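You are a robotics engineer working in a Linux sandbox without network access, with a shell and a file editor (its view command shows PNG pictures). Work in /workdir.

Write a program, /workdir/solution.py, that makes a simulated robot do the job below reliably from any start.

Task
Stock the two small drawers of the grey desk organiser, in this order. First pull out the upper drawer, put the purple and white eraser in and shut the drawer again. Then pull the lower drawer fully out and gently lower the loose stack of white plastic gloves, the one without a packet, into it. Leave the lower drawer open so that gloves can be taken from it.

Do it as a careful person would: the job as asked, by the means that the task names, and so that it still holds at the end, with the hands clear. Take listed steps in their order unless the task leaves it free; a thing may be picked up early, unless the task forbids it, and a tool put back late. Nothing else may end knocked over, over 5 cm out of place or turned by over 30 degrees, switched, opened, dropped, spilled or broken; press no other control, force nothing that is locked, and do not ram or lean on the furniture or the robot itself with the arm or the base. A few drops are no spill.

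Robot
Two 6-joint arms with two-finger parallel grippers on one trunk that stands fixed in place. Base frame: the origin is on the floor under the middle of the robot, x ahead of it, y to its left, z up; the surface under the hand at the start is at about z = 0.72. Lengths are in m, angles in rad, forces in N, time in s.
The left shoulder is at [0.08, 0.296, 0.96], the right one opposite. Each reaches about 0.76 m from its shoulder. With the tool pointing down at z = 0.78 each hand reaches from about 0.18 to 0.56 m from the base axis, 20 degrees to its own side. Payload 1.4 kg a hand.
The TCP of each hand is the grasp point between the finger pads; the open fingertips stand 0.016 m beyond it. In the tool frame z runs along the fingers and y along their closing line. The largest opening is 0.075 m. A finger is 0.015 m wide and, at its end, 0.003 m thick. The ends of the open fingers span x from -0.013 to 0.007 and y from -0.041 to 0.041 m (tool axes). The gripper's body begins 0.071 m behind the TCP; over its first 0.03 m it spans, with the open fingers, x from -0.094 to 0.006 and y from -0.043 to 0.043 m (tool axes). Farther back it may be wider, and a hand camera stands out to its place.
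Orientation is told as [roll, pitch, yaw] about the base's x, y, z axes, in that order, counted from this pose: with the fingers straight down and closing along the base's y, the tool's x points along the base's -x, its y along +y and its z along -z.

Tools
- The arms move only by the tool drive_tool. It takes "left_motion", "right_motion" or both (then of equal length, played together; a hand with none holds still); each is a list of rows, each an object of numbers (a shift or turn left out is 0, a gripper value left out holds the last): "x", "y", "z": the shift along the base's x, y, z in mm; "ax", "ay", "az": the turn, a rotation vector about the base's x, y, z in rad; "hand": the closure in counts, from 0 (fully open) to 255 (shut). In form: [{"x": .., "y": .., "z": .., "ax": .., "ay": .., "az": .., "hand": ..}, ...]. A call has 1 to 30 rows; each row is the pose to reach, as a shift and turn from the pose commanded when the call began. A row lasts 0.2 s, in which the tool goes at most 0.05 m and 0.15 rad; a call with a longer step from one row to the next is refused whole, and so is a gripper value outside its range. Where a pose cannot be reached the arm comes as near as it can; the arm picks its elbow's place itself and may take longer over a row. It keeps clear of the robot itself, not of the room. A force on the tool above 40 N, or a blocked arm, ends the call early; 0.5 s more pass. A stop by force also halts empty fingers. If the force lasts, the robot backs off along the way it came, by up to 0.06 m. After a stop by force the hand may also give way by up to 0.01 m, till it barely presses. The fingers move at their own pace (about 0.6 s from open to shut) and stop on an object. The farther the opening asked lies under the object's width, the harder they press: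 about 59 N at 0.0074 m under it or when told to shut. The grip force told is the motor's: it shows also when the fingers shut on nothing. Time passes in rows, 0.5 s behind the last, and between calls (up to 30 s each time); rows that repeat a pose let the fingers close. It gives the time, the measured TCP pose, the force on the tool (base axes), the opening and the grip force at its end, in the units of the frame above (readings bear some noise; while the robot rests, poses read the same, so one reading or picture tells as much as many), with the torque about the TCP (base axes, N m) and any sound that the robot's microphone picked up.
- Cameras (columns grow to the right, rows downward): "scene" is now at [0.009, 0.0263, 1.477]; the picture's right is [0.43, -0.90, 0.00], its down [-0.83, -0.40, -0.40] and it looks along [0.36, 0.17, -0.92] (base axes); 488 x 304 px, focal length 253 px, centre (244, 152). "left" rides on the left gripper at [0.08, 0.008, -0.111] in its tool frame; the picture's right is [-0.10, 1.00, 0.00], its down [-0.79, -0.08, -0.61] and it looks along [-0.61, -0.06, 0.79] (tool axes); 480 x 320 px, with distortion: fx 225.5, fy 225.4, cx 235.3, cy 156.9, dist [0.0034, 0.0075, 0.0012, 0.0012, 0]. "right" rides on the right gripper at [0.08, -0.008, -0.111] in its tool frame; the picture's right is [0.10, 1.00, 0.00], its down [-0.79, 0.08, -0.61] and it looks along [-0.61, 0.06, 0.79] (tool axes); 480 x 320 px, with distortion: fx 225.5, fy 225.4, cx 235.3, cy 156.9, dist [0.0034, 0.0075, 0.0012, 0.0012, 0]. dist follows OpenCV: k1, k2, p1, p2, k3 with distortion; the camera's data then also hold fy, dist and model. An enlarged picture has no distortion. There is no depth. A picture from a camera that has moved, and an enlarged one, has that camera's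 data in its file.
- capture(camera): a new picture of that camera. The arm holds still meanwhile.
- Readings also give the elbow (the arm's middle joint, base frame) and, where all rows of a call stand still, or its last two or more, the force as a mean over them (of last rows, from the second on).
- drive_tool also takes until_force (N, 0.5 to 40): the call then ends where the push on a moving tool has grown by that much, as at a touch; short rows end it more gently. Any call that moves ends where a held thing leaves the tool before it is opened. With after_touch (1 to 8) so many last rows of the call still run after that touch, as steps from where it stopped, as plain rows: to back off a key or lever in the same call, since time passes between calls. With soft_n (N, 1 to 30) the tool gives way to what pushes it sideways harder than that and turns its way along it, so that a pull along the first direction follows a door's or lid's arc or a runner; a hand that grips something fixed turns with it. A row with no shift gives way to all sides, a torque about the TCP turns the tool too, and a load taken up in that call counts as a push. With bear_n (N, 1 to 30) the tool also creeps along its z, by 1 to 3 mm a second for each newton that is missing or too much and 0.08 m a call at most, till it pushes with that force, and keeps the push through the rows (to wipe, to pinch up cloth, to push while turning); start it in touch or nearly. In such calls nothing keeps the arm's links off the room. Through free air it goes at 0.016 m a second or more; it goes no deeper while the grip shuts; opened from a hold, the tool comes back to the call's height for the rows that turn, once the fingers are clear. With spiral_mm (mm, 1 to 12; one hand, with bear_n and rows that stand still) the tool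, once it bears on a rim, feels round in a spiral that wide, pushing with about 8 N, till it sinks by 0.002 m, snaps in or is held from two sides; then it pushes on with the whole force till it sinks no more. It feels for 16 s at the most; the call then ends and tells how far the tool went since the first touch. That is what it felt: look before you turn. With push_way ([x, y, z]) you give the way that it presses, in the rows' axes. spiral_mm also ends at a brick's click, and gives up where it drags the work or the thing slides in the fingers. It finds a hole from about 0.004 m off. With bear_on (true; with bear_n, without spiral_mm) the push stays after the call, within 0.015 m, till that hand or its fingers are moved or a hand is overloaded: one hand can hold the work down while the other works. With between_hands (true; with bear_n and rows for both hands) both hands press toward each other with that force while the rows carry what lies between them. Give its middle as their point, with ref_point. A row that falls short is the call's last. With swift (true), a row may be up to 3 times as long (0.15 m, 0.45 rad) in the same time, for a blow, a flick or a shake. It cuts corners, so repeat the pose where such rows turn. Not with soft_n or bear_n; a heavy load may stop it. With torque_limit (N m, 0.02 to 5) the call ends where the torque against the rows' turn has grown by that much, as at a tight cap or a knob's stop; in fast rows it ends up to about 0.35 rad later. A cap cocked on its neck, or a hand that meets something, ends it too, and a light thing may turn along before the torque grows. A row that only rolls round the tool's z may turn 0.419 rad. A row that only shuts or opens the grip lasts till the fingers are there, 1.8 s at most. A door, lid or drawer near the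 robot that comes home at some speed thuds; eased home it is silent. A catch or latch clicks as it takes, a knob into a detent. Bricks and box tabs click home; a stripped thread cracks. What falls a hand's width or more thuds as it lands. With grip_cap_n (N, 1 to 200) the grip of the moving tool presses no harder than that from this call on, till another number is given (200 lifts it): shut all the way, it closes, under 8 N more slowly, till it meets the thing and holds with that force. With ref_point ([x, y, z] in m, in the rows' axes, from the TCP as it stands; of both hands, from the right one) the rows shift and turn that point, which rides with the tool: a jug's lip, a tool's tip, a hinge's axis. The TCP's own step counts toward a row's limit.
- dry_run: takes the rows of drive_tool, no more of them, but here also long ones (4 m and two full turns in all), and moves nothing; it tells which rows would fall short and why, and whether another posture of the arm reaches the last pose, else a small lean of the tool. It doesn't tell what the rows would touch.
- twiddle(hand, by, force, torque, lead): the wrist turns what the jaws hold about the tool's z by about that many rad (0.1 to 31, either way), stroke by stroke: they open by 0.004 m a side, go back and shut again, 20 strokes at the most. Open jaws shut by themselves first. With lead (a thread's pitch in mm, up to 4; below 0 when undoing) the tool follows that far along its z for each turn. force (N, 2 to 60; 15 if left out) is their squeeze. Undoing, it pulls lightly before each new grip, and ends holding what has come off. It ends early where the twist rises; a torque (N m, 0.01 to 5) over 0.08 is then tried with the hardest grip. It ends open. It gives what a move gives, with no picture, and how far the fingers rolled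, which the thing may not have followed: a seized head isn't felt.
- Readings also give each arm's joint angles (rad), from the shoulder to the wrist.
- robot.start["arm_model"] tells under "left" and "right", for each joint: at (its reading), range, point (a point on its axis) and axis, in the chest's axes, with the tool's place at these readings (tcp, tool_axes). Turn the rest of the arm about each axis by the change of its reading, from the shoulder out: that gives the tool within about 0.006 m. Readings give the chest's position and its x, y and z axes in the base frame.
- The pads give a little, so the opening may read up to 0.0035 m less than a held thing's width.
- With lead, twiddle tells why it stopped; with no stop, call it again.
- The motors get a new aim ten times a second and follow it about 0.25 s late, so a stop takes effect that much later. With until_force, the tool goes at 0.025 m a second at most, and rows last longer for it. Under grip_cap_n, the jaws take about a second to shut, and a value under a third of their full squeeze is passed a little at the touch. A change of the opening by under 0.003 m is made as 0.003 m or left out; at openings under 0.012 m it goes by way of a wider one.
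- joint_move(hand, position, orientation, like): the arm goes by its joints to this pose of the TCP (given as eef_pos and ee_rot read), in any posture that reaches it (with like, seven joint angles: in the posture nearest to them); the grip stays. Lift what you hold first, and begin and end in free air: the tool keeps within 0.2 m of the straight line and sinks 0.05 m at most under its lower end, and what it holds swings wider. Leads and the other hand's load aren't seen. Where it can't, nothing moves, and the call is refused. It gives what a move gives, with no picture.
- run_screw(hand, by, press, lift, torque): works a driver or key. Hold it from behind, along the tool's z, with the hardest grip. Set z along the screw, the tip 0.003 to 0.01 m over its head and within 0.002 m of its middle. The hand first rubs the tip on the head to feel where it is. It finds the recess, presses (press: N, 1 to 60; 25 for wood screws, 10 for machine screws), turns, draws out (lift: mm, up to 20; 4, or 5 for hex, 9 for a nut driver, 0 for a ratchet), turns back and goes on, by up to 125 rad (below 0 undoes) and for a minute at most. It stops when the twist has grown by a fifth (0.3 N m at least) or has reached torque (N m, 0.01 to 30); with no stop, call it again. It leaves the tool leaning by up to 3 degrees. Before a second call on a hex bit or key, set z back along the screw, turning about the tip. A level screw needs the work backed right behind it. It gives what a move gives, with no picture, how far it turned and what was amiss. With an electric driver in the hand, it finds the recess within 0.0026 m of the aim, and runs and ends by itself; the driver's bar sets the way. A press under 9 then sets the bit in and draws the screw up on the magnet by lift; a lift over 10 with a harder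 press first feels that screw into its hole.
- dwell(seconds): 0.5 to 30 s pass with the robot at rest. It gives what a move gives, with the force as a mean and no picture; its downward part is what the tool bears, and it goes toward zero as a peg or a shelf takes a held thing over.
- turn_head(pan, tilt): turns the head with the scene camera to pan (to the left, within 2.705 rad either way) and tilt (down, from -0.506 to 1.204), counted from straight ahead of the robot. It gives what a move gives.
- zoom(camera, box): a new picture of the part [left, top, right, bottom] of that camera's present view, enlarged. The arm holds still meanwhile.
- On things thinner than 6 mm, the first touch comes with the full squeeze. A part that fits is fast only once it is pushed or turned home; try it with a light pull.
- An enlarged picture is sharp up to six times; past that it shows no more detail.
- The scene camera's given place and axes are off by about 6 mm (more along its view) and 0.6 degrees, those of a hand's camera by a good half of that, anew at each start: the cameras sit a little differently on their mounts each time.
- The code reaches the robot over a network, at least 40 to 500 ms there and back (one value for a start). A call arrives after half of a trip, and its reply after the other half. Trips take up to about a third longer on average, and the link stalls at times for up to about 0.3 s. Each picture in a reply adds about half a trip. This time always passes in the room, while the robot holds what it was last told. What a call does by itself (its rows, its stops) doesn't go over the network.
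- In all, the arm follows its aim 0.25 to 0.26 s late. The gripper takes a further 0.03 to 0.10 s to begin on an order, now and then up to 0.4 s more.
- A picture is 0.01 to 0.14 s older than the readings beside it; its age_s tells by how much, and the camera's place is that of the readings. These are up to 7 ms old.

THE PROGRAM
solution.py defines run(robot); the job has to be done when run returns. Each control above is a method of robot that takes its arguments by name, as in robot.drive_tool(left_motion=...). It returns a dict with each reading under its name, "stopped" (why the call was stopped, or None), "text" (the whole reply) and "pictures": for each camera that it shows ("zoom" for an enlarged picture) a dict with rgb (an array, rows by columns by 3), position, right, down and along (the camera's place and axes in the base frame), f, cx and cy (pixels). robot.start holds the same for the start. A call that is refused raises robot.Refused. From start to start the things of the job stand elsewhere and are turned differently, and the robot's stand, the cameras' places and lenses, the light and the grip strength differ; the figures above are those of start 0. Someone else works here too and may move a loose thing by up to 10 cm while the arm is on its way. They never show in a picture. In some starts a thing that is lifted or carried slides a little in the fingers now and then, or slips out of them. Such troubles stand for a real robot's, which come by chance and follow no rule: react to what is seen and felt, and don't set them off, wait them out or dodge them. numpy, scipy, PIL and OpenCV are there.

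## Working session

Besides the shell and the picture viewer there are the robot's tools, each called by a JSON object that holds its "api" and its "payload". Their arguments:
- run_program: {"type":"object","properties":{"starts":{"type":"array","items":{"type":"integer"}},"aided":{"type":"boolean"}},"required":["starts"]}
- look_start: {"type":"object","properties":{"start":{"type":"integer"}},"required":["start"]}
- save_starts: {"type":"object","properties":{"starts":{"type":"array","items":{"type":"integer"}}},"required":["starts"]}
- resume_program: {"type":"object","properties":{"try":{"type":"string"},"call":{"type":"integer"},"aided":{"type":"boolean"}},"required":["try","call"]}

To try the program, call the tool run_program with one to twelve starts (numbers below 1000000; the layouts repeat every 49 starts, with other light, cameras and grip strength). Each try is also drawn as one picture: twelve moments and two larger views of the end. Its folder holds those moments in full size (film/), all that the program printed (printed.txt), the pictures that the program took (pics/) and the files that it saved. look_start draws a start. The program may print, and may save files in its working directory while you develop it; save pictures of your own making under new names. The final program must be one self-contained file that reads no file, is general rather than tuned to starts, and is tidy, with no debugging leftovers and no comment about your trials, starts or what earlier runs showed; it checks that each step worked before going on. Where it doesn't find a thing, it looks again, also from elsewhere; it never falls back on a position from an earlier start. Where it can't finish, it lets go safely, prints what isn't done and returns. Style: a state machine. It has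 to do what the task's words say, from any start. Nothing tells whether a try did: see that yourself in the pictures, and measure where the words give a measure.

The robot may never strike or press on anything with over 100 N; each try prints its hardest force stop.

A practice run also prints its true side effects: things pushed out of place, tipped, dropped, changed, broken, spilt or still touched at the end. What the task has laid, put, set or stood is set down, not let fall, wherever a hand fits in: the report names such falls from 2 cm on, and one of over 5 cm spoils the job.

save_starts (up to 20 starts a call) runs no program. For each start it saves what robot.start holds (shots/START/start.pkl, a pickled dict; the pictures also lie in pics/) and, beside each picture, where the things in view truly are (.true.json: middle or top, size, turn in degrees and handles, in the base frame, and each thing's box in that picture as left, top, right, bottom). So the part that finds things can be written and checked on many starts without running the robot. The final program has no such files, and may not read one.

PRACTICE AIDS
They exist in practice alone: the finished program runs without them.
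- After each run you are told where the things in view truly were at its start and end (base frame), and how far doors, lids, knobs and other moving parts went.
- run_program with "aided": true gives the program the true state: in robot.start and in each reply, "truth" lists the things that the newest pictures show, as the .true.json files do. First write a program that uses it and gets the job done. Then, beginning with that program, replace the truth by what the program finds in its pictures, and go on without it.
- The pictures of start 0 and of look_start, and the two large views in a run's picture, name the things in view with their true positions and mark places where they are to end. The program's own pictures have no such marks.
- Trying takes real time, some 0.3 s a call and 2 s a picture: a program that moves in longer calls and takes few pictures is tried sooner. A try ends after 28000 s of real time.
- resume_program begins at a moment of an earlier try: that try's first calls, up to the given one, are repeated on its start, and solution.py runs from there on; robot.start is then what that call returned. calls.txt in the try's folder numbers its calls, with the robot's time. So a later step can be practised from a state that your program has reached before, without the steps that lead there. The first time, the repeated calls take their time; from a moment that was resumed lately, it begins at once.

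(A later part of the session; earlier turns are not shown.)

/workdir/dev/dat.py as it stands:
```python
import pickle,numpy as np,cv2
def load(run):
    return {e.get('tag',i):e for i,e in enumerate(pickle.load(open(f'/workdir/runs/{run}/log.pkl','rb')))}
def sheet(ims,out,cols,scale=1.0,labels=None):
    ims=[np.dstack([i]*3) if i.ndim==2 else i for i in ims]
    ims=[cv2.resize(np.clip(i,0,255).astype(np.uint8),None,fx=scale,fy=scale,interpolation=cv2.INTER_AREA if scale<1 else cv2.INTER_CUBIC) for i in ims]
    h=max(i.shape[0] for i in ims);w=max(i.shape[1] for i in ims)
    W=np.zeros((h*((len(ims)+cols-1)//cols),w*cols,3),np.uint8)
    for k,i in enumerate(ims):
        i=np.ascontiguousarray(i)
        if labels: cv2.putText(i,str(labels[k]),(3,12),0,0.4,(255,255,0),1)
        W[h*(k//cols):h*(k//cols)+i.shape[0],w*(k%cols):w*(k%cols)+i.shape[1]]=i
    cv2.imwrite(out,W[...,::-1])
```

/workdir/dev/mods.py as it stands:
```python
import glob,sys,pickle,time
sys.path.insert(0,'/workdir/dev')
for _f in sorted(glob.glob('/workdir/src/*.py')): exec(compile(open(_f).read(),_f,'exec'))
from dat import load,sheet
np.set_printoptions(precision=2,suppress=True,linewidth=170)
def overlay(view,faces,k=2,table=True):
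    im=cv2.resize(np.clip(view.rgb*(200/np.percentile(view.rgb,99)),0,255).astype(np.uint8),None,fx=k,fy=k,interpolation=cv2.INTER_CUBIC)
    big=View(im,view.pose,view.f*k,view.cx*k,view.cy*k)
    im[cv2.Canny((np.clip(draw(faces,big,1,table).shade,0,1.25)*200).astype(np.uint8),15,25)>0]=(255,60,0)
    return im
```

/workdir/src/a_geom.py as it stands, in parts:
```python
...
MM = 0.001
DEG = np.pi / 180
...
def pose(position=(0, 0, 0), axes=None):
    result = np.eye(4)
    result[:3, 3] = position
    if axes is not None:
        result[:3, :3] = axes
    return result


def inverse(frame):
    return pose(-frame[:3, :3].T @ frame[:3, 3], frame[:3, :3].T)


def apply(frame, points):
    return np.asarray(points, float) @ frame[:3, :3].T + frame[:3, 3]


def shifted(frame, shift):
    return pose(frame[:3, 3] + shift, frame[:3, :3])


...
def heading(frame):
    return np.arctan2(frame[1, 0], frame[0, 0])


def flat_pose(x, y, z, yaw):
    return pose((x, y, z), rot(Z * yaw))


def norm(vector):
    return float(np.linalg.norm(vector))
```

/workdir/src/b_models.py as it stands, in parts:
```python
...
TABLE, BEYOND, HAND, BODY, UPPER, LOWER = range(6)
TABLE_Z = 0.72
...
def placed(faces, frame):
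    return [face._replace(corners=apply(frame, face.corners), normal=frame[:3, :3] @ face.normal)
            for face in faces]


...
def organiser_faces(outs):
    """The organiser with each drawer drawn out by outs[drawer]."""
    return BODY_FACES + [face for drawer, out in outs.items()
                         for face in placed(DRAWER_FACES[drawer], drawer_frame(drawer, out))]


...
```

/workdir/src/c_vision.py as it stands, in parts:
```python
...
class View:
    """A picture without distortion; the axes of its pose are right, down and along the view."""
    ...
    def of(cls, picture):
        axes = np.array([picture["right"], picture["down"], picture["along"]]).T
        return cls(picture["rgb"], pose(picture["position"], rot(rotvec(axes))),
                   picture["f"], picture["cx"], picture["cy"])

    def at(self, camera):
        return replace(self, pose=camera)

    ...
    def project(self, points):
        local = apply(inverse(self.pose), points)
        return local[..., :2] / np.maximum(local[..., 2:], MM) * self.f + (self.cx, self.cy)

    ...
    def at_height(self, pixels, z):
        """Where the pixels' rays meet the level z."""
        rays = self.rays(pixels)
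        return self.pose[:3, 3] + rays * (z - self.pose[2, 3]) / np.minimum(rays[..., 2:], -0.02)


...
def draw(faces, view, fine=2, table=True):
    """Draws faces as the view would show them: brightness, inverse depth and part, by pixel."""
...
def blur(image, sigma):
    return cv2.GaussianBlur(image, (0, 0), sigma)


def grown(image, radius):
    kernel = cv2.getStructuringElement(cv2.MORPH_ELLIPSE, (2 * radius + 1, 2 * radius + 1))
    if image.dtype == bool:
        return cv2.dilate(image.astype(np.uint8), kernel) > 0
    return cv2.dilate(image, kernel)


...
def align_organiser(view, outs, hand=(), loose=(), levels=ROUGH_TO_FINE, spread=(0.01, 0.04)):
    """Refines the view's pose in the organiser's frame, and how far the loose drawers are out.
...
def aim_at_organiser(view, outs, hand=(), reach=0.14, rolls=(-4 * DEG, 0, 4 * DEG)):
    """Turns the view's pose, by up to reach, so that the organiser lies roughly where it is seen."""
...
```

View /workdir/tmp/a.png

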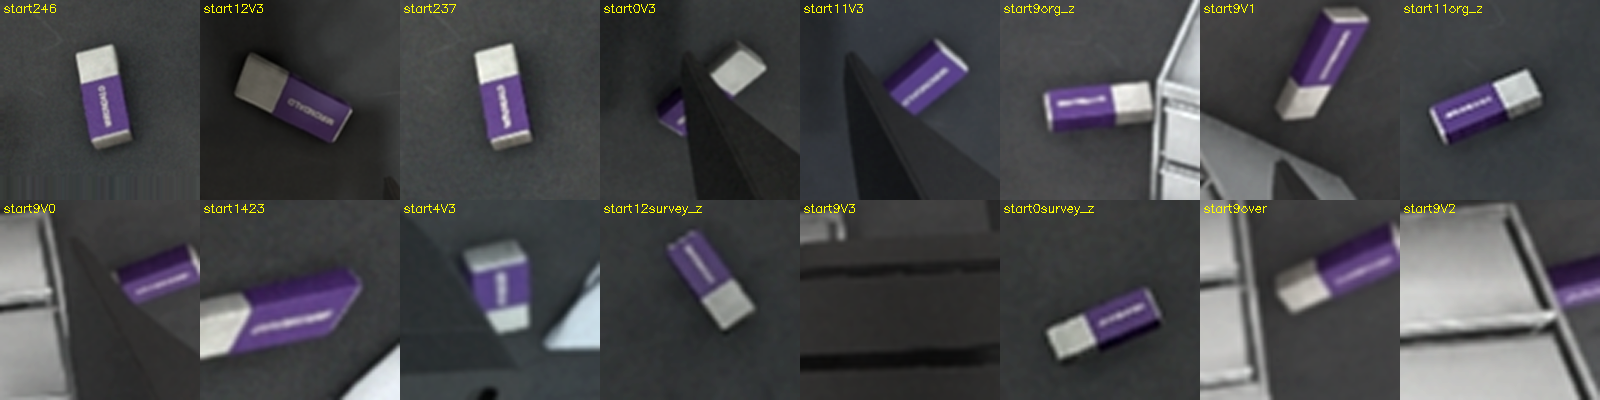

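```bash
cd /workdir && cat > src/d_find.py <<'E'
# ---------------------------------------------------------------------------------------------
# Finding the things
# ---------------------------------------------------------------------------------------------

ERASER_LENGTH = 62 * MM
ERASER_SECTIONS = [(22 * MM, 12 * MM), (12 * MM, 22 * MM)]    # lying flat, lying on an edge
SLEEVE_LENGTH = 41 * MM
SLEEVE_OFFSET = 9 * MM          # from the middle of the sleeve to that of the eraser

# An eraser's pose is at the middle of its foot. lift is how much higher the camera is than thought.
Eraser = namedtuple("Eraser", "pose width height lift misfit")
Sheet = namedtuple("Sheet", "centre yaw area points whole")


def find_organiser(view, outs):
    """Searches the table before the robot for the organiser; gives its pose and the fit's score."""
    def settled(seed, camera):
        found = view.pose @ inverse(camera)
        middle = np.array([0.09, -0.09, 0.05])
        x, y, _ = view.at_height(view.project(apply(found, middle)), seed[2, 3] + middle[2])
        return flat_pose(x, y, seed[2, 3], heading(found)) @ pose(middle * (-1, -1, 0))

    def aimed(seed, reach, rolls=(0,)):
        peak, camera = aim_at_organiser(view.at(inverse(seed) @ view.pose), outs, (), reach, rolls)
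        return peak, settled(seed, camera)

    seeds = [aimed(flat_pose(x, y, TABLE_Z, yaw * DEG), 0.2)
             for x in (0.5, 0.68) for y in (0.05, 0.3) for yaw in (-30, -15, 0, 15, 30)]
    best = (None, 0.0)
    for _, seed in sorted(seeds, key=lambda item: -item[0])[:4]:
        seed = aimed(seed, 0.04, (-5 * DEG, 0, 5 * DEG))[1]
        fit = align_organiser(view.at(inverse(seed) @ view.pose), outs, spread=(0.05, 0.05))
        if fit.score > best[1]:
            best = (settled(seed, fit.camera), fit.score)
        if fit.score > 0.55:
            break
    return best


def true_colours(view):
    """Red, green and blue without the camera's colour cast; most of the room is grey."""
    rgb = blur(view.rgb.astype(np.float32), 0.6) + 1
    cast = np.median((rgb / rgb.mean(2, keepdims=True)).reshape(-1, 3), axis=0)
    return np.moveaxis(rgb / cast, 2, 0)


def patches(mask, least):
    count, labels, stats, _ = cv2.connectedComponentsWithStats(mask.astype(np.uint8))
    return [labels == label for label in range(1, count) if stats[label, cv2.CC_STAT_AREA] >= least]


def pixels_of(patch):
    return np.argwhere(patch)[:, ::-1] + 0.5


def sleeve_corners(frame, width, height, camera):
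    """The corners of those purple faces of the eraser that face the camera."""
    side = apply(inverse(frame), camera)[1]
    section = [(-width / 2, height), (width / 2, height)]
    if abs(side) > width / 2:
        section.append((np.sign(side) * width / 2, 0))
    return apply(frame, [(x, y, z) for x in (-SLEEVE_LENGTH / 2, SLEEVE_LENGTH / 2) for y, z in section])


def fit_eraser(view, patch, floor, doubt):
    """Lays the sleeve's outline on a purple patch; doubt is how unsure the camera's height is."""
    angles = np.arange(32) * np.pi / 16
    ways = np.array([np.cos(angles), np.sin(angles)])
    pixels, camera = pixels_of(patch), view.pose[:3, 3]
    outline = (pixels @ ways).max(0) + 0.3
    plan = view.at_height(pixels, floor + 10 * MM)[:, :2]
    axis = np.linalg.eigh(np.cov(plan.T))[1][:, 1]
    scale = norm(camera - (*plan.mean(0), floor)) / view.f
    noise = 0.4 * MM + 0.5 * scale

    def misfits(guess, width, height):
        x, y, lift, yaw = guess
        corners = sleeve_corners(flat_pose(x, y, floor - lift, yaw), width, height, camera)
        gaps = ((view.project(corners) @ ways).max(0) - outline) * scale
        return np.r_[gaps / noise / 2, lift / doubt]

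    fits = [(least_squares(misfits, [*plan.mean(0), 0, np.arctan2(axis[1], axis[0]) + turn], args=section,
                           x_scale=[MM, MM, MM, 0.03], max_nfev=25), section)
            for section in ERASER_SECTIONS for turn in (0, np.pi / 2)]
    fit, (width, height) = min(fits, key=lambda item: item[0].cost + (item[1][0] < item[1][1]))
    x, y, lift, yaw = fit.x

    def brightness(end):
        spot = apply(flat_pose(x, y, floor - lift, yaw), (end * (SLEEVE_LENGTH / 2 + SLEEVE_OFFSET), 0, height))
        return cv2.getRectSubPix(view.rgb, (3, 3), tuple(map(float, view.project(spot) - 0.5))).mean()

    frame = flat_pose(x, y, floor, yaw) @ pose(X * SLEEVE_OFFSET * max((1, -1), key=brightness))
    return Eraser(frame, width, height, lift, float(np.sqrt(np.mean(fit.fun ** 2)) * 2))


def find_erasers(view, floor, doubt):
    """The purple patches that fit the eraser, if it lies at that height; the best come first."""
    red, green, blue = true_colours(view)
    level = green + 0.08 * np.percentile(green, 98) + 3
    purple = (blue - green > 0.3 * level) & (red - green > 0.08 * level)
    core = (blue - green > 0.55 * level) & (red - green > 0.2 * level)
    found = []
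    for patch in patches(grown(purple, 2), 40):
        patch &= purple
        if (patch & core).sum() < max(8, 0.25 * patch.sum()):
            continue
        patch &= blue - green > 0.35 * np.percentile((blue - green)[patch], 70)
        middle = view.at_height(pixels_of(patch).mean(0), floor)
        area = patch.sum() * (norm(middle - view.pose[:3, 3]) / view.f) ** 2
        if 200 * MM ** 2 < area < 2500 * MM ** 2:
            found.append(fit_eraser(view, patch, floor, doubt))
    return sorted(found, key=lambda eraser: eraser.misfit)


def white_patches(view, drawing, least):
    """The white things that are seen against the table, and whether each is seen as a whole."""
    colours = true_colours(view)
    grey, table = colours.mean(0), drawing.part == TABLE
    if table.sum() < 500:
        return []
    free = ~grown(~table, 3)
    dark = np.percentile(grey[table], 30)
    white = free & (grey > max(1.6 * dark, dark + 0.35 * (np.percentile(grey, 99) - dark)))
    white = grown(~grown(~white, 1), 1)
    border = ~free
    border[[0, -1]] = border[:, [0, -1]] = True
    found = []
    for patch in patches(white, 30):
        points = view.at_height(pixels_of(patch), TABLE_Z + 4 * MM)
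        shares = np.linalg.norm(points - view.pose[:3, 3], axis=1) ** 3 * (
            (apply(inverse(view.pose), points)[:, 2] / np.linalg.norm(points - view.pose[:3, 3], axis=1)) ** 3)
        shares /= view.f ** 2 * (view.pose[2, 3] - TABLE_Z)
        red, green, blue = colours[:, patch]
        tint = (blue - green) / green
        printed = np.mean(tint > np.median(tint) + 0.08)
        if shares.sum() > least:
            rim = grown(patch, 2) & ~patch
            yaw = cv2.minAreaRect((points[:, :2] / MM).astype(np.float32))[2] * DEG
            found.append((Sheet(np.average(points, 0, shares), (yaw + np.pi / 4) % (np.pi / 2) - np.pi / 4,
                                float(shares.sum()), points, np.mean(border[rim])), printed))
    return found


E
git mv -f src/d_arm.py src/e_arm.py 2>/dev/null || mv src/d_arm.py src/e_arm.py
cat > dev/t3.py <<'E'
from mods import *
import json,glob
def truthO(T):
    u=[t for t in T if t['name'].startswith('upper org')]; l=[t for t in T if t['name'].startswith('lower org')]
    if not u or not l: return None,None
    return pose(np.array(u[0]['centre'])+[-0.087+u[0]['now'],0,-0.069]),{UPPER:u[0]['now'],LOWER:l[0]['now']}
def items(tags=None,shots=False):
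    if shots:
        for s in range(49):
            st=pickle.load(open(f'/workdir/shots/{s}/start.pkl','rb')); T=json.load(open(f'/workdir/shots/{s}/pics/000_scene.true.json'))['things']
            yield 's%d'%s,View.of(st['pictures']['scene']),T
    else:
        for d in sorted(glob.glob('/workdir/runs/0*/log.pkl')):
            for e in pickle.load(open(d,'rb')):
                if e.get('truth') and (tags is None or e.get('tag') in tags): yield d.split('/')[3]+':'+str(e.get('tag')),View.of(e['pic']),e['truth']
if __name__=='__main__':
    np.set_printoptions(precision=1)
    for it in (items(('survey_z',)),items(shots=True)):
      for n,v,T in it:
        O,outs=truthO(T); t0=time.time(); F,sc=find_organiser(v,outs); t1=time.time()-t0
        e=[t for t in T if t['name']=='eraser']; E=find_erasers(v,TABLE_Z,0.003)
        W=white_patches(v,draw(placed(organiser_faces(outs),F if sc>.4 else O),v,1),40e-4) if 0 else []
        print(n,'org %.2f'%sc,(F[:2,3]-O[:2,3])/MM,'%.1f %.1fs'%(heading(F)/DEG,t1),'E',[(np.round((x.pose[:2,3]-e[0]['centre'][:2])/MM).tolist(),round((heading(x.pose)/DEG-e[0]['yaw']+90)%180-90),round(x.width/MM),round(x.misfit,2)) for x in E] if e else len(E))
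E
cd dev; python3 t3.py
```

```text
008_start0:survey_z org 0.56 [-16.7  -5.7] 0.6 0.9s E [([-15.0, -11.0], 1, 12, 1.77)]
008_start11:survey_z org 0.66 [-4.3  5.4] -0.4 1.2s E [([-9.0, 4.0], -4, 12, 1.55)]
008_start12:survey_z org 0.56 [18.9  0.1] 0.5 0.9s E []
008_start15:survey_z org 0.65 [1.6 6.4] -0.6 1.2s E [([5.0, 8.0], -1, 22, 1.51)]
008_start4:survey_z org 0.62 [ 11.6 -10.1] -0.4 1.1s E [([12.0, -7.0], 1, 22, 2.3)]
008_start9:survey_z org 0.62 [-4.1 -1. ] 0.7 1.1s E [([-2.0, 2.0], 5, 22, 1.85)]
s0 org 0.65 [-15.   -5.1] 0.5 1.1s E []
s1 org 0.72 [2.2 3.9] 0.1 1.1s E []
s2 org 0.58 [ 2.  -6.7] 0.7 1.1s E []
s3 org 0.75 [-7.4 -1.7] -0.2 1.2s E []
s4 org 0.76 [  6. -13.] 0.7 1.1s E []
s5 org 0.57 [0.7 1.7] 0.6 1.2s E []
s6 org 0.73 [11.6 11.4] 0.5 1.2s E [([10.0, 11.0], 16, 22, 1.48)]
s7 org 0.50 [17.2 -8.9] -0.6 2.7s E []
s8 org 0.47 [-4.1  8.4] -0.5 2.6s E []
s9 org 0.30 [-8.9 -3.8] 3.0 2.6s E []
s10 org 0.72 [ 2.4 -1.3] -0.6 1.2s E []
s11 org 0.65 [-7.2  6.5] 1.0 1.1s E []
s12 org 0.69 [19.1  1.6] 0.3 1.1s E []
s13 org 0.68 [ 3.  -1.5] -0.2 1.1s E [([-1.0, -1.0], -9, 12, 1.35)]
s14 org 0.76 [8.3 9.4] 0.3 1.1s E []
s15 org 0.60 [-3.6  7.3] -0.0 1.1s E []
s16 org 0.53 [-27.3  -6.7] 2.1 2.4s E []
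s17 org 0.72 [ 2.8 -7.6] -1.0 1.1s E []
s18 org 0.35 [ 3.8 -3.6] 1.3 2.3s E []
s19 org 0.67 [20.1  0.3] -0.6 1.0s E []
s20 org 0.73 [ 6.4 -8.6] 0.2 1.1s E []
s21 org 0.74 [ -9.9 -14.4] -0.2 1.1s E 0
s22 org 0.58 [17.1 -1.1] -0.4 1.1s E []
s23 org 0.71 [ 7.3 11.6] 0.6 1.0s E [([-2.0, 9.0], 0, 12, 1.31)]
s24 org 0.71 [ 8.3 -9.4] 0.6 1.1s E []
s25 org 0.63 [ 7.7 -4.6] -0.1 1.1s E []
s26 org 0.74 [8.3 6.8] 0.4 1.2s E []
s27 org 0.74 [6.4 3.9] -0.2 1.1s E [([10.0, 8.0], -6, 22, 2.06)]
s28 org 0.51 [-8.7 -7.6] 1.0 2.6s E []
s29 org 0.63 [ 8.1 13.7] 1.3 1.2s E []
s30 org 0.31 [-10.5  -7. ] 2.7 2.6s E []
s31 org 0.74 [-1.5  2.9] 0.8 1.2s E []
s32 org 0.76 [-4.3 -2.9] 0.3 1.2s E []
s33 org 0.77 [-5.9 -0.6] -0.3 1.2s E []
s34 org 0.77 [15.1 -1.6] -0.6 1.2s E []
s35 org 0.44 [10.9 -5.5] -1.9 2.8s E []
s36 org 0.62 [-11.8  -0.7] 0.7 1.3s E []
s37 org 0.74 [-13.    3.3] -0.6 1.2s E []
s38 org 0.76 [-3.3  4.9] -0.3 1.1s E []
s39 org 0.76 [-14.4 -12.1] 1.2 1.1s E []
s40 org 0.39 [-11.6   3.8] 3.9 2.4s E []
s41 org 0.76 [-10.9   8.7] 0.0 1.1s E []
s42 org 0.76 [-14.5 -12.8] 0.6 1.1s E []
s43 org 0.75 [-11.1   5.3] -0.4 1.1s E []
s44 org 0.57 [-10.9  13.7] 1.4 1.1s E []
s45 org 0.76 [6.7 6.3] -0.5 1.1s E []
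s46 org 0.75 [-2.8  3.5] -0.4 1.1s E []
s47 org 0.73 [-6.5  9. ] 1.5 1.1s E []
s48 org 0.75 [21.9  2.5] -0.3 1.1s E []
```

```bash
cd /workdir/dev && cat > /tmp/a.py <<'E'
import sys; sys.path.insert(0,'/workdir/dev')
from t3 import *
ims=[]
for it in (items(('survey_z',)),list(items(shots=True))[:10]):
  for n,v,T in it:
    e=[t for t in T if t['name']=='eraser'][0]; u=v.project(np.array(e['centre'])).astype(int)
    r,g,b=true_colours(v); sl=np.s_[u[1]-22:u[1]+22,u[0]-22:u[0]+22]
    level=g+0.08*np.percentile(g,98)+3
    k=np.unravel_index((b-g)[sl].argmax(),(44,44))
    print(n,'at max',[int(c[sl][k]) for c in (r,g,b)],'rel %.2f %.2f'%(((b-g)/level)[sl].max(),((r-g)/level)[sl].max()),'p98 %d'%np.percentile(g,98), 'noise %.3f'%np.std(((b-g)/level)[sl][:6]))
    ims.append(np.vstack([v.rgb[sl],np.dstack([((r-g)/level)[sl]*500,0*g[sl],((b-g)/level)[sl]*250])]))
sheet(ims,'/workdir/tmp/a.png',8,4)
E
python3 /tmp/a.py
```

```text
008_start0:survey_z at max [64, 47, 87] rel 0.91 0.43 p98 169 noise 0.010
008_start11:survey_z at max [70, 50, 93] rel 1.00 0.46 p98 160 noise 0.008
008_start12:survey_z at max [60, 47, 82] rel 0.55 0.23 p98 161 noise 0.118
008_start15:survey_z at max [62, 43, 79] rel 0.63 0.33 p98 142 noise 0.013
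008_start4:survey_z at max [69, 47, 87] rel 0.66 0.35 p98 146 noise 0.019
008_start9:survey_z at max [78, 56, 102] rel 0.75 0.38 p98 196 noise 0.008
s0 at max [64, 50, 80] rel 0.60 0.23 p98 162 noise 0.013
s1 at max [59, 42, 75] rel 0.58 0.30 p98 143 noise 0.009
s2 at max [70, 57, 87] rel 0.50 0.20 p98 146 noise 0.018
s3 at max [91, 72, 98] rel 0.43 0.24 p98 158 noise 0.032
s4 at max [4, 5, 9] rel 0.20 0.10 p98 137 noise 0.037
s5 at max [33, 34, 36] rel 0.06 0.05 p98 124 noise 0.015
s6 at max [64, 46, 79] rel 0.84 0.38 p98 134 noise 0.012
s7 at max [96, 98, 129] rel 0.27 0.05 p98 161 noise 0.012
s8 at max [44, 35, 55] rel 0.43 0.21 p98 152 noise 0.011
s9 at max [91, 76, 105] rel 0.40 0.17 p98 197 noise 0.011
```

View /workdir/tmp/a.png

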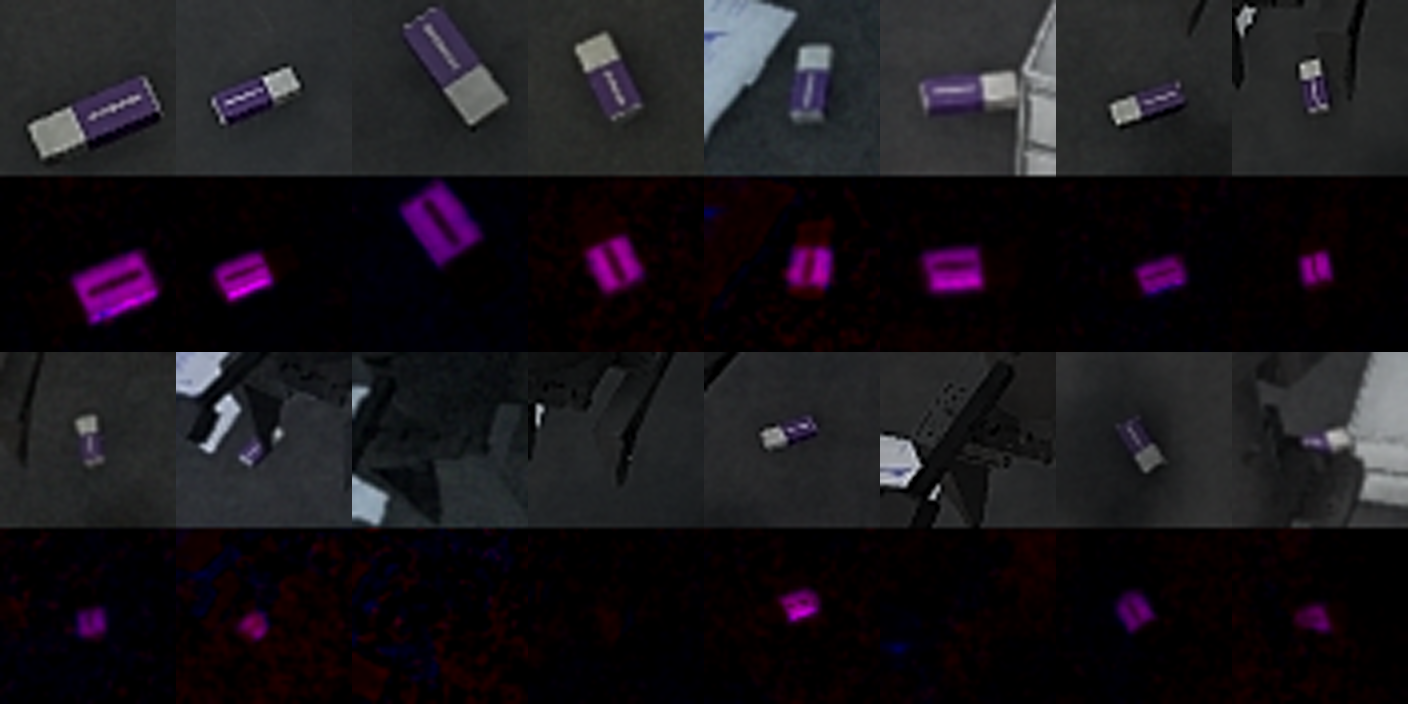

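```bash
cd /workdir && python3 - <<'E'
s=open('src/d_find.py').read()
s=s.replace('''    purple = (blue - green > 0.3 * level) & (red - green > 0.08 * level)
    core = (blue - green > 0.55 * level) & (red - green > 0.2 * level)
''','''    purple = (blue - green > 0.15 * level) & (red - green > 0.04 * level)
    core = (blue - green > 0.28 * level) & (red - green > 0.12 * level) & (blue - green < 4 * (red - green))
''').replace("0.35 * np.percentile((blue - green)[patch], 70)","0.4 * np.percentile((blue - green)[patch], 70)")
s=s.replace('Sheet = namedtuple("Sheet", "centre yaw area points whole")','''# Of a white thing on the table: cut is the hidden share of its outline, printed the coloured share.
Sheet = namedtuple("Sheet", "centre yaw area points cut printed")''')
s=s[:s.index('def white_patches')]+'''def white_on_table(view, faces):
    """Where the table should be in view, and where something white is seen there."""
    table = ~grown(draw(faces, view.at(shifted(view.pose, -TABLE_Z * Z)), 1).part != TABLE, 3)
    grey = blur(view.rgb.astype(np.float32).mean(2), 0.6)
    dark = np.percentile(grey[table], 20) if table.any() else 0
    white = table & (grey > max(1.6 * dark, dark + 0.35 * (np.percentile(grey, 99) - dark)))
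    return table, grown(~grown(~white, 1), 1)


def find_sheets(view, table, white, least):
    """The white things of at least that area, as they would lie if flat on the table."""
    _, green, blue = true_colours(view)
    hidden = ~table
    hidden[[0, -1]] = hidden[:, [0, -1]] = True
    found = []
    for patch in patches(white, 30):
        points = view.at_height(pixels_of(patch), TABLE_Z + 4 * MM)
        areas = apply(inverse(view.pose), points)[:, 2] ** 3 / view.f ** 2 / (view.pose[2, 3] - TABLE_Z)
        if areas.sum() < least:
            continue
        tint = (blue[patch] - green[patch]) / green[patch]
        yaw = cv2.minAreaRect((points[:, :2] / MM).astype(np.float32))[2] * DEG
        outline = patch & grown(~patch | hidden, 1)
        found.append(Sheet(np.average(points, 0, areas), (yaw + np.pi / 4) % (np.pi / 2) - np.pi / 4,
                           float(areas.sum()), points, np.mean(grown(hidden, 2)[outline]),
                           np.mean(tint > np.median(tint) + 0.08)))
    return found


'''
s=s.replace('''def white_on_table(view, faces):
    """Where the table should be in view, and where something white is seen there."""
    table = ~grown(draw(faces, view.at(shifted(view.pose, -TABLE_Z * Z)), 1).part != TABLE, 3)
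''','''def white_on_table(view, faces):
    """Where the table is not hidden by the faces, and where something white is seen there.

    The view and the faces are given in the organiser's frame.
    """
    table = ~grown(draw(faces, view, 1).part != TABLE, 3)
''')
open('src/d_find.py','w').write(s)
E
cat > dev/t4.py <<'E'
from t3 import *
np.set_printoptions(precision=1)
for it in (items(('survey_z',)),list(items(shots=True))[:25]):
  for n,v,T in it:
    O,outs=truthO(T); F,sc=find_organiser(v,outs); off=(F[:2,3]-O[:2,3])
    e=[t for t in T if t['name']=='eraser']; E=find_erasers(v,TABLE_Z,0.003); g=[t for t in T if t['name'].startswith('loose')][0]
    W=find_sheets(v,*white_on_table(v.at(inverse(F)@v.pose),organiser_faces(outs)),30e-4)
    print(n[-12:],'E',[(np.round((x.pose[:2,3]-e[0]['centre'][:2]-off)/MM).tolist(),round((heading(x.pose)/DEG-e[0]['yaw']+90)%180-90),round(x.width/MM),round(x.misfit,1)) for x in E] if e else len(E),
      'W',['%s y%d a%d c%.2f p%.3f'%(np.round((w.centre[:2]-g['centre'][:2]-off)/MM),w.yaw/DEG,w.area*1e4,w.cut,w.printed) for w in W if w.area<0.06 and w.cut<.5])
E
cd dev; python3 t4.py
```

```text
rt0:survey_z E [([2.0, -5.0], 1, 12, 1.5)] W ['[ 85. 605.] y0 a295 c0.00 p0.117', '[4. 5.] y4 a178 c0.00 p0.000']
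t11:survey_z E [([-4.0, -1.0], -3, 12, 1.2)] W ['[ 89. 613.] y0 a311 c0.00 p0.105', '[-129.  906.] y-29 a78 c0.23 p0.000', '[-3.  5.] y4 a184 c0.00 p0.000', '[-287.  219.] y0 a227 c0.00 p0.000']
t12:survey_z E [([-3.0, 2.0], 1, 22, 1.7)] W ['[ 84. 616.] y0 a315 c0.00 p0.108', '[-4.  4.] y4 a185 c0.00 p0.000']
t15:survey_z E [([3.0, 1.0], 0, 22, 1.1)] W ['[ 96. 616.] y0 a317 c0.00 p0.096', '[-2.  8.] y3 a183 c0.00 p0.000', '[-281.  308.] y0 a176 c0.00 p0.000']
rt4:survey_z E [([1.0, 4.0], 0, 22, 1.6)] W ['[ 91. 615.] y0 a317 c0.00 p0.093', '[-295.  570.] y41 a402 c0.47 p0.000', '[-4.  7.] y3 a185 c0.00 p0.000']
rt9:survey_z E [([2.0, 3.0], 0, 22, 1.3)] W ['[ 89. 612.] y0 a312 c0.00 p0.092', '[-1.  7.] y4 a183 c0.00 p0.000', '[-332.  611.] y39 a217 c0.40 p0.000']
s0 E [([3.0, -4.0], -4, 12, 1.1)] W ['[ 83. 626.] y0 a227 c0.00 p0.125', '[3. 5.] y5 a180 c0.00 p0.000']
s1 E [([1.0, 7.0], 2, 22, 1.4)] W ['[128. 868.] y0 a299 c0.06 p0.000', '[105. 691.] y0 a64 c0.00 p0.000', '[ 38. 582.] y-28 a56 c0.00 p0.041', '[-2.  5.] y3 a187 c0.00 p0.000']
s2 E [([2.0, 4.0], -20, 22, 1.2)] W ['[ -2. 857.] y0 a353 c0.04 p0.291', '[ 76. 690.] y1 a54 c0.00 p0.000', '[-16.  11.] y3 a133 c0.00 p0.000', '[-271.  635.] y-1 a62 c0.00 p0.003']
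s3 E [([-17.0, -2.0], 66, 22, 1.3)] W ['[ 90. 655.] y0 a185 c0.00 p0.037', '[-0.  6.] y4 a187 c0.00 p0.000']
s4 E [] W ['[295. 825.] y6 a41 c0.28 p0.000', '[ 17. 834.] y0 a99 c0.00 p0.216', '[ 95. 658.] y0 a177 c0.00 p0.063', '[ 263. -594.] y-25 a52 c0.02 p0.000', '[-0.  9.] y6 a191 c0.00 p0.000']
s5 E [] W ['[-19. 847.] y0 a112 c0.00 p0.177', '[ 93. 687.] y-7 a94 c0.00 p0.071', '[-17.   8.] y2 a131 c0.00 p0.000']
s6 E [([-1.0, 1.0], 9, 22, 0.9)] W ['[193. 919.] y43 a432 c0.10 p0.000', '[ 64. 570.] y8 a99 c0.00 p0.064', '[ 11. 671.] y-4 a36 c0.00 p0.009', '[-3.  3.] y5 a192 c0.00 p0.000']
s7 E [] W ['[ 86. 635.] y0 a269 c0.00 p0.110', '[-6.  8.] y3 a156 c0.00 p0.000']
s8 E [([6.0, 3.0], -6, 22, 1.1)] W ['[-6. 16.] y7 a131 c0.00 p0.000', '[ 62. 587.] y2 a146 c0.00 p0.112']
s9 E [([11.0, 16.0], -72, 22, 1.4)] W ['[-20.  44.] y6 a61 c0.00 p0.000']
s10 E [([-2.0, -0.0], 0, 22, 1.2)] W ['[  5. 838.] y0 a146 c0.00 p0.279', '[ 95. 663.] y-1 a139 c0.00 p0.099', '[-4.  7.] y6 a186 c0.00 p0.000']
s11 E [([5.0, 9.0], 52, 22, 1.1)] W ['[134. 844.] y0 a219 c0.08 p0.000', '[107. 691.] y0 a33 c0.00 p0.000', '[ 24. 611.] y-25 a33 c0.00 p0.000', '[-0. 55.] y7 a52 c0.00 p0.000', '[-282.  198.] y0 a236 c0.00 p0.000', '[-282. -178.] y0 a59 c0.00 p0.000']
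s12 E [([-3.0, 4.0], 2, 22, 1.2)] W ['[ 67. 628.] y0 a222 c0.00 p0.087', '[-4.  4.] y4 a187 c0.00 p0.000']
s13 E [([-2.0, 2.0], 3, 12, 1.0)] W ['[ 82. 642.] y0 a189 c0.00 p0.110', '[-1.  7.] y4 a182 c0.00 p0.000']
s14 E [([-10.0, 18.0], -36, 22, 1.4)] W ['[ 61. 858.] y0 a195 c0.00 p0.377', '[ 92. 700.] y-4 a72 c0.00 p0.000', '[ 13. 617.] y-23 a31 c0.00 p0.000', '[-4.  5.] y4 a192 c0.00 p0.000']
s15 E [([5.0, 4.0], 20, 22, 1.6)] W ['[ 95. 678.] y-1 a97 c0.00 p0.022', '[-525. 1392.] y0 a41 c0.00 p0.000', '[-279.  601.] y-24 a36 c0.00 p0.000', '[-279.  317.] y0 a175 c0.00 p0.000', '[-23. -10.] y0 a68 c0.00 p0.000', '[-283.  -20.] y0 a31 c0.00 p0.000']
s16 E [([11.0, 1.0], 9, 22, 1.4)] W ['[132. 873.] y1 a594 c0.42 p0.000', '[ 95. 666.] y0 a68 c0.00 p0.006', '[-38.   9.] y0 a36 c0.00 p0.000', '[-268.  -93.] y0 a87 c0.00 p0.000', '[-267.  278.] y0 a182 c0.00 p0.000', '[-268.  578.] y-22 a47 c0.00 p0.000']
s17 E [([5.0, 7.0], -6, 22, 1.0)] W ['[255. 873.] y0 a205 c0.26 p0.000', '[ 91. 614.] y-2 a282 c0.00 p0.068', '[-3. 10.] y3 a187 c0.00 p0.000']
s18 E [] W ['[-8. 49.] y5 a72 c0.00 p0.000', '[-16. -27.] y29 a34 c0.00 p0.000', '[-356.  642.] y0 a349 c0.48 p0.000']
s19 E [([-3.0, 3.0], -4, 22, 1.1)] W ['[ 92. 676.] y0 a116 c0.00 p0.111', '[ 26. 568.] y-31 a32 c0.00 p0.000', '[-7.  6.] y3 a185 c0.00 p0.000']
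s20 E [([0.0, -4.0], 7, 22, 1.4)] W ['[-158. 1313.] y13 a40 c0.45 p0.000', '[ 84. 623.] y0 a256 c0.00 p0.110', '[2. 7.] y4 a184 c0.00 p0.000']
s21 E 0 W ['[ 94. 647.] y-1 a192 c0.00 p0.063', '[-0.  9.] y3 a185 c0.00 p0.000']
s22 E [([-3.0, 4.0], 4, 22, 1.0)] W ['[303. 774.] y-16 a38 c0.27 p0.000', '[ 88. 646.] y0 a227 c0.00 p0.106', '[-15.   3.] y4 a149 c0.00 p0.000']
s23 E [([-6.0, -0.0], 5, 22, 0.9)] W ['[-192. 1373.] y2 a215 c0.17 p0.000', '[ 73. 632.] y1 a259 c0.00 p0.104', '[2. 2.] y6 a184 c0.00 p0.000']
s24 E [([1.0, 1.0], -3, 22, 1.5)] W ['[211. 837.] y0 a169 c0.15 p0.000', '[ 70. 596.] y0 a234 c0.00 p0.087', '[1. 5.] y5 a186 c0.00 p0.000']
```

```bash
cd /workdir/dev && cat > /tmp/a.py <<'E'
import sys; sys.path.insert(0,'/workdir/dev')
from t3 import *
ims=[]
for n,v,T in list(items(('survey',)))[1:4:2]+[list(items(shots=True))[i] for i in (41,)]:
    O,outs=truthO(T); F,sc=find_organiser(v,outs)
    xs=np.arange(0.35,-0.6,-0.003); ys=np.arange(0.8,-0.85,-0.003)
    P=apply(F,np.stack(np.broadcast_arrays(xs[:,None],ys[None],0),-1)); u=(v.project(P)-0.5).astype(np.float32)
    im=np.clip(cv2.remap(v.rgb,u[...,0],u[...,1],1)*1.5,0,255).astype(np.uint8)
    for x in np.arange(-0.5,0.31,0.1): r=int((0.35-x)/0.003); im[r,::4]=(255,0,0); cv2.putText(im,'%.1f'%x,(0,r),0,0.3,(255,255,0))
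    for y in np.arange(-0.8,0.71,0.1): c=int((0.8-y)/0.003); im[::4,c]=(255,0,0); cv2.putText(im,'%.1f'%y,(c,10),0,0.3,(255,255,0))
    ims.append(im)
sheet(ims,'/workdir/tmp/a.png',3,1)
E
python3 /tmp/a.py
```

```text
(no output)
```

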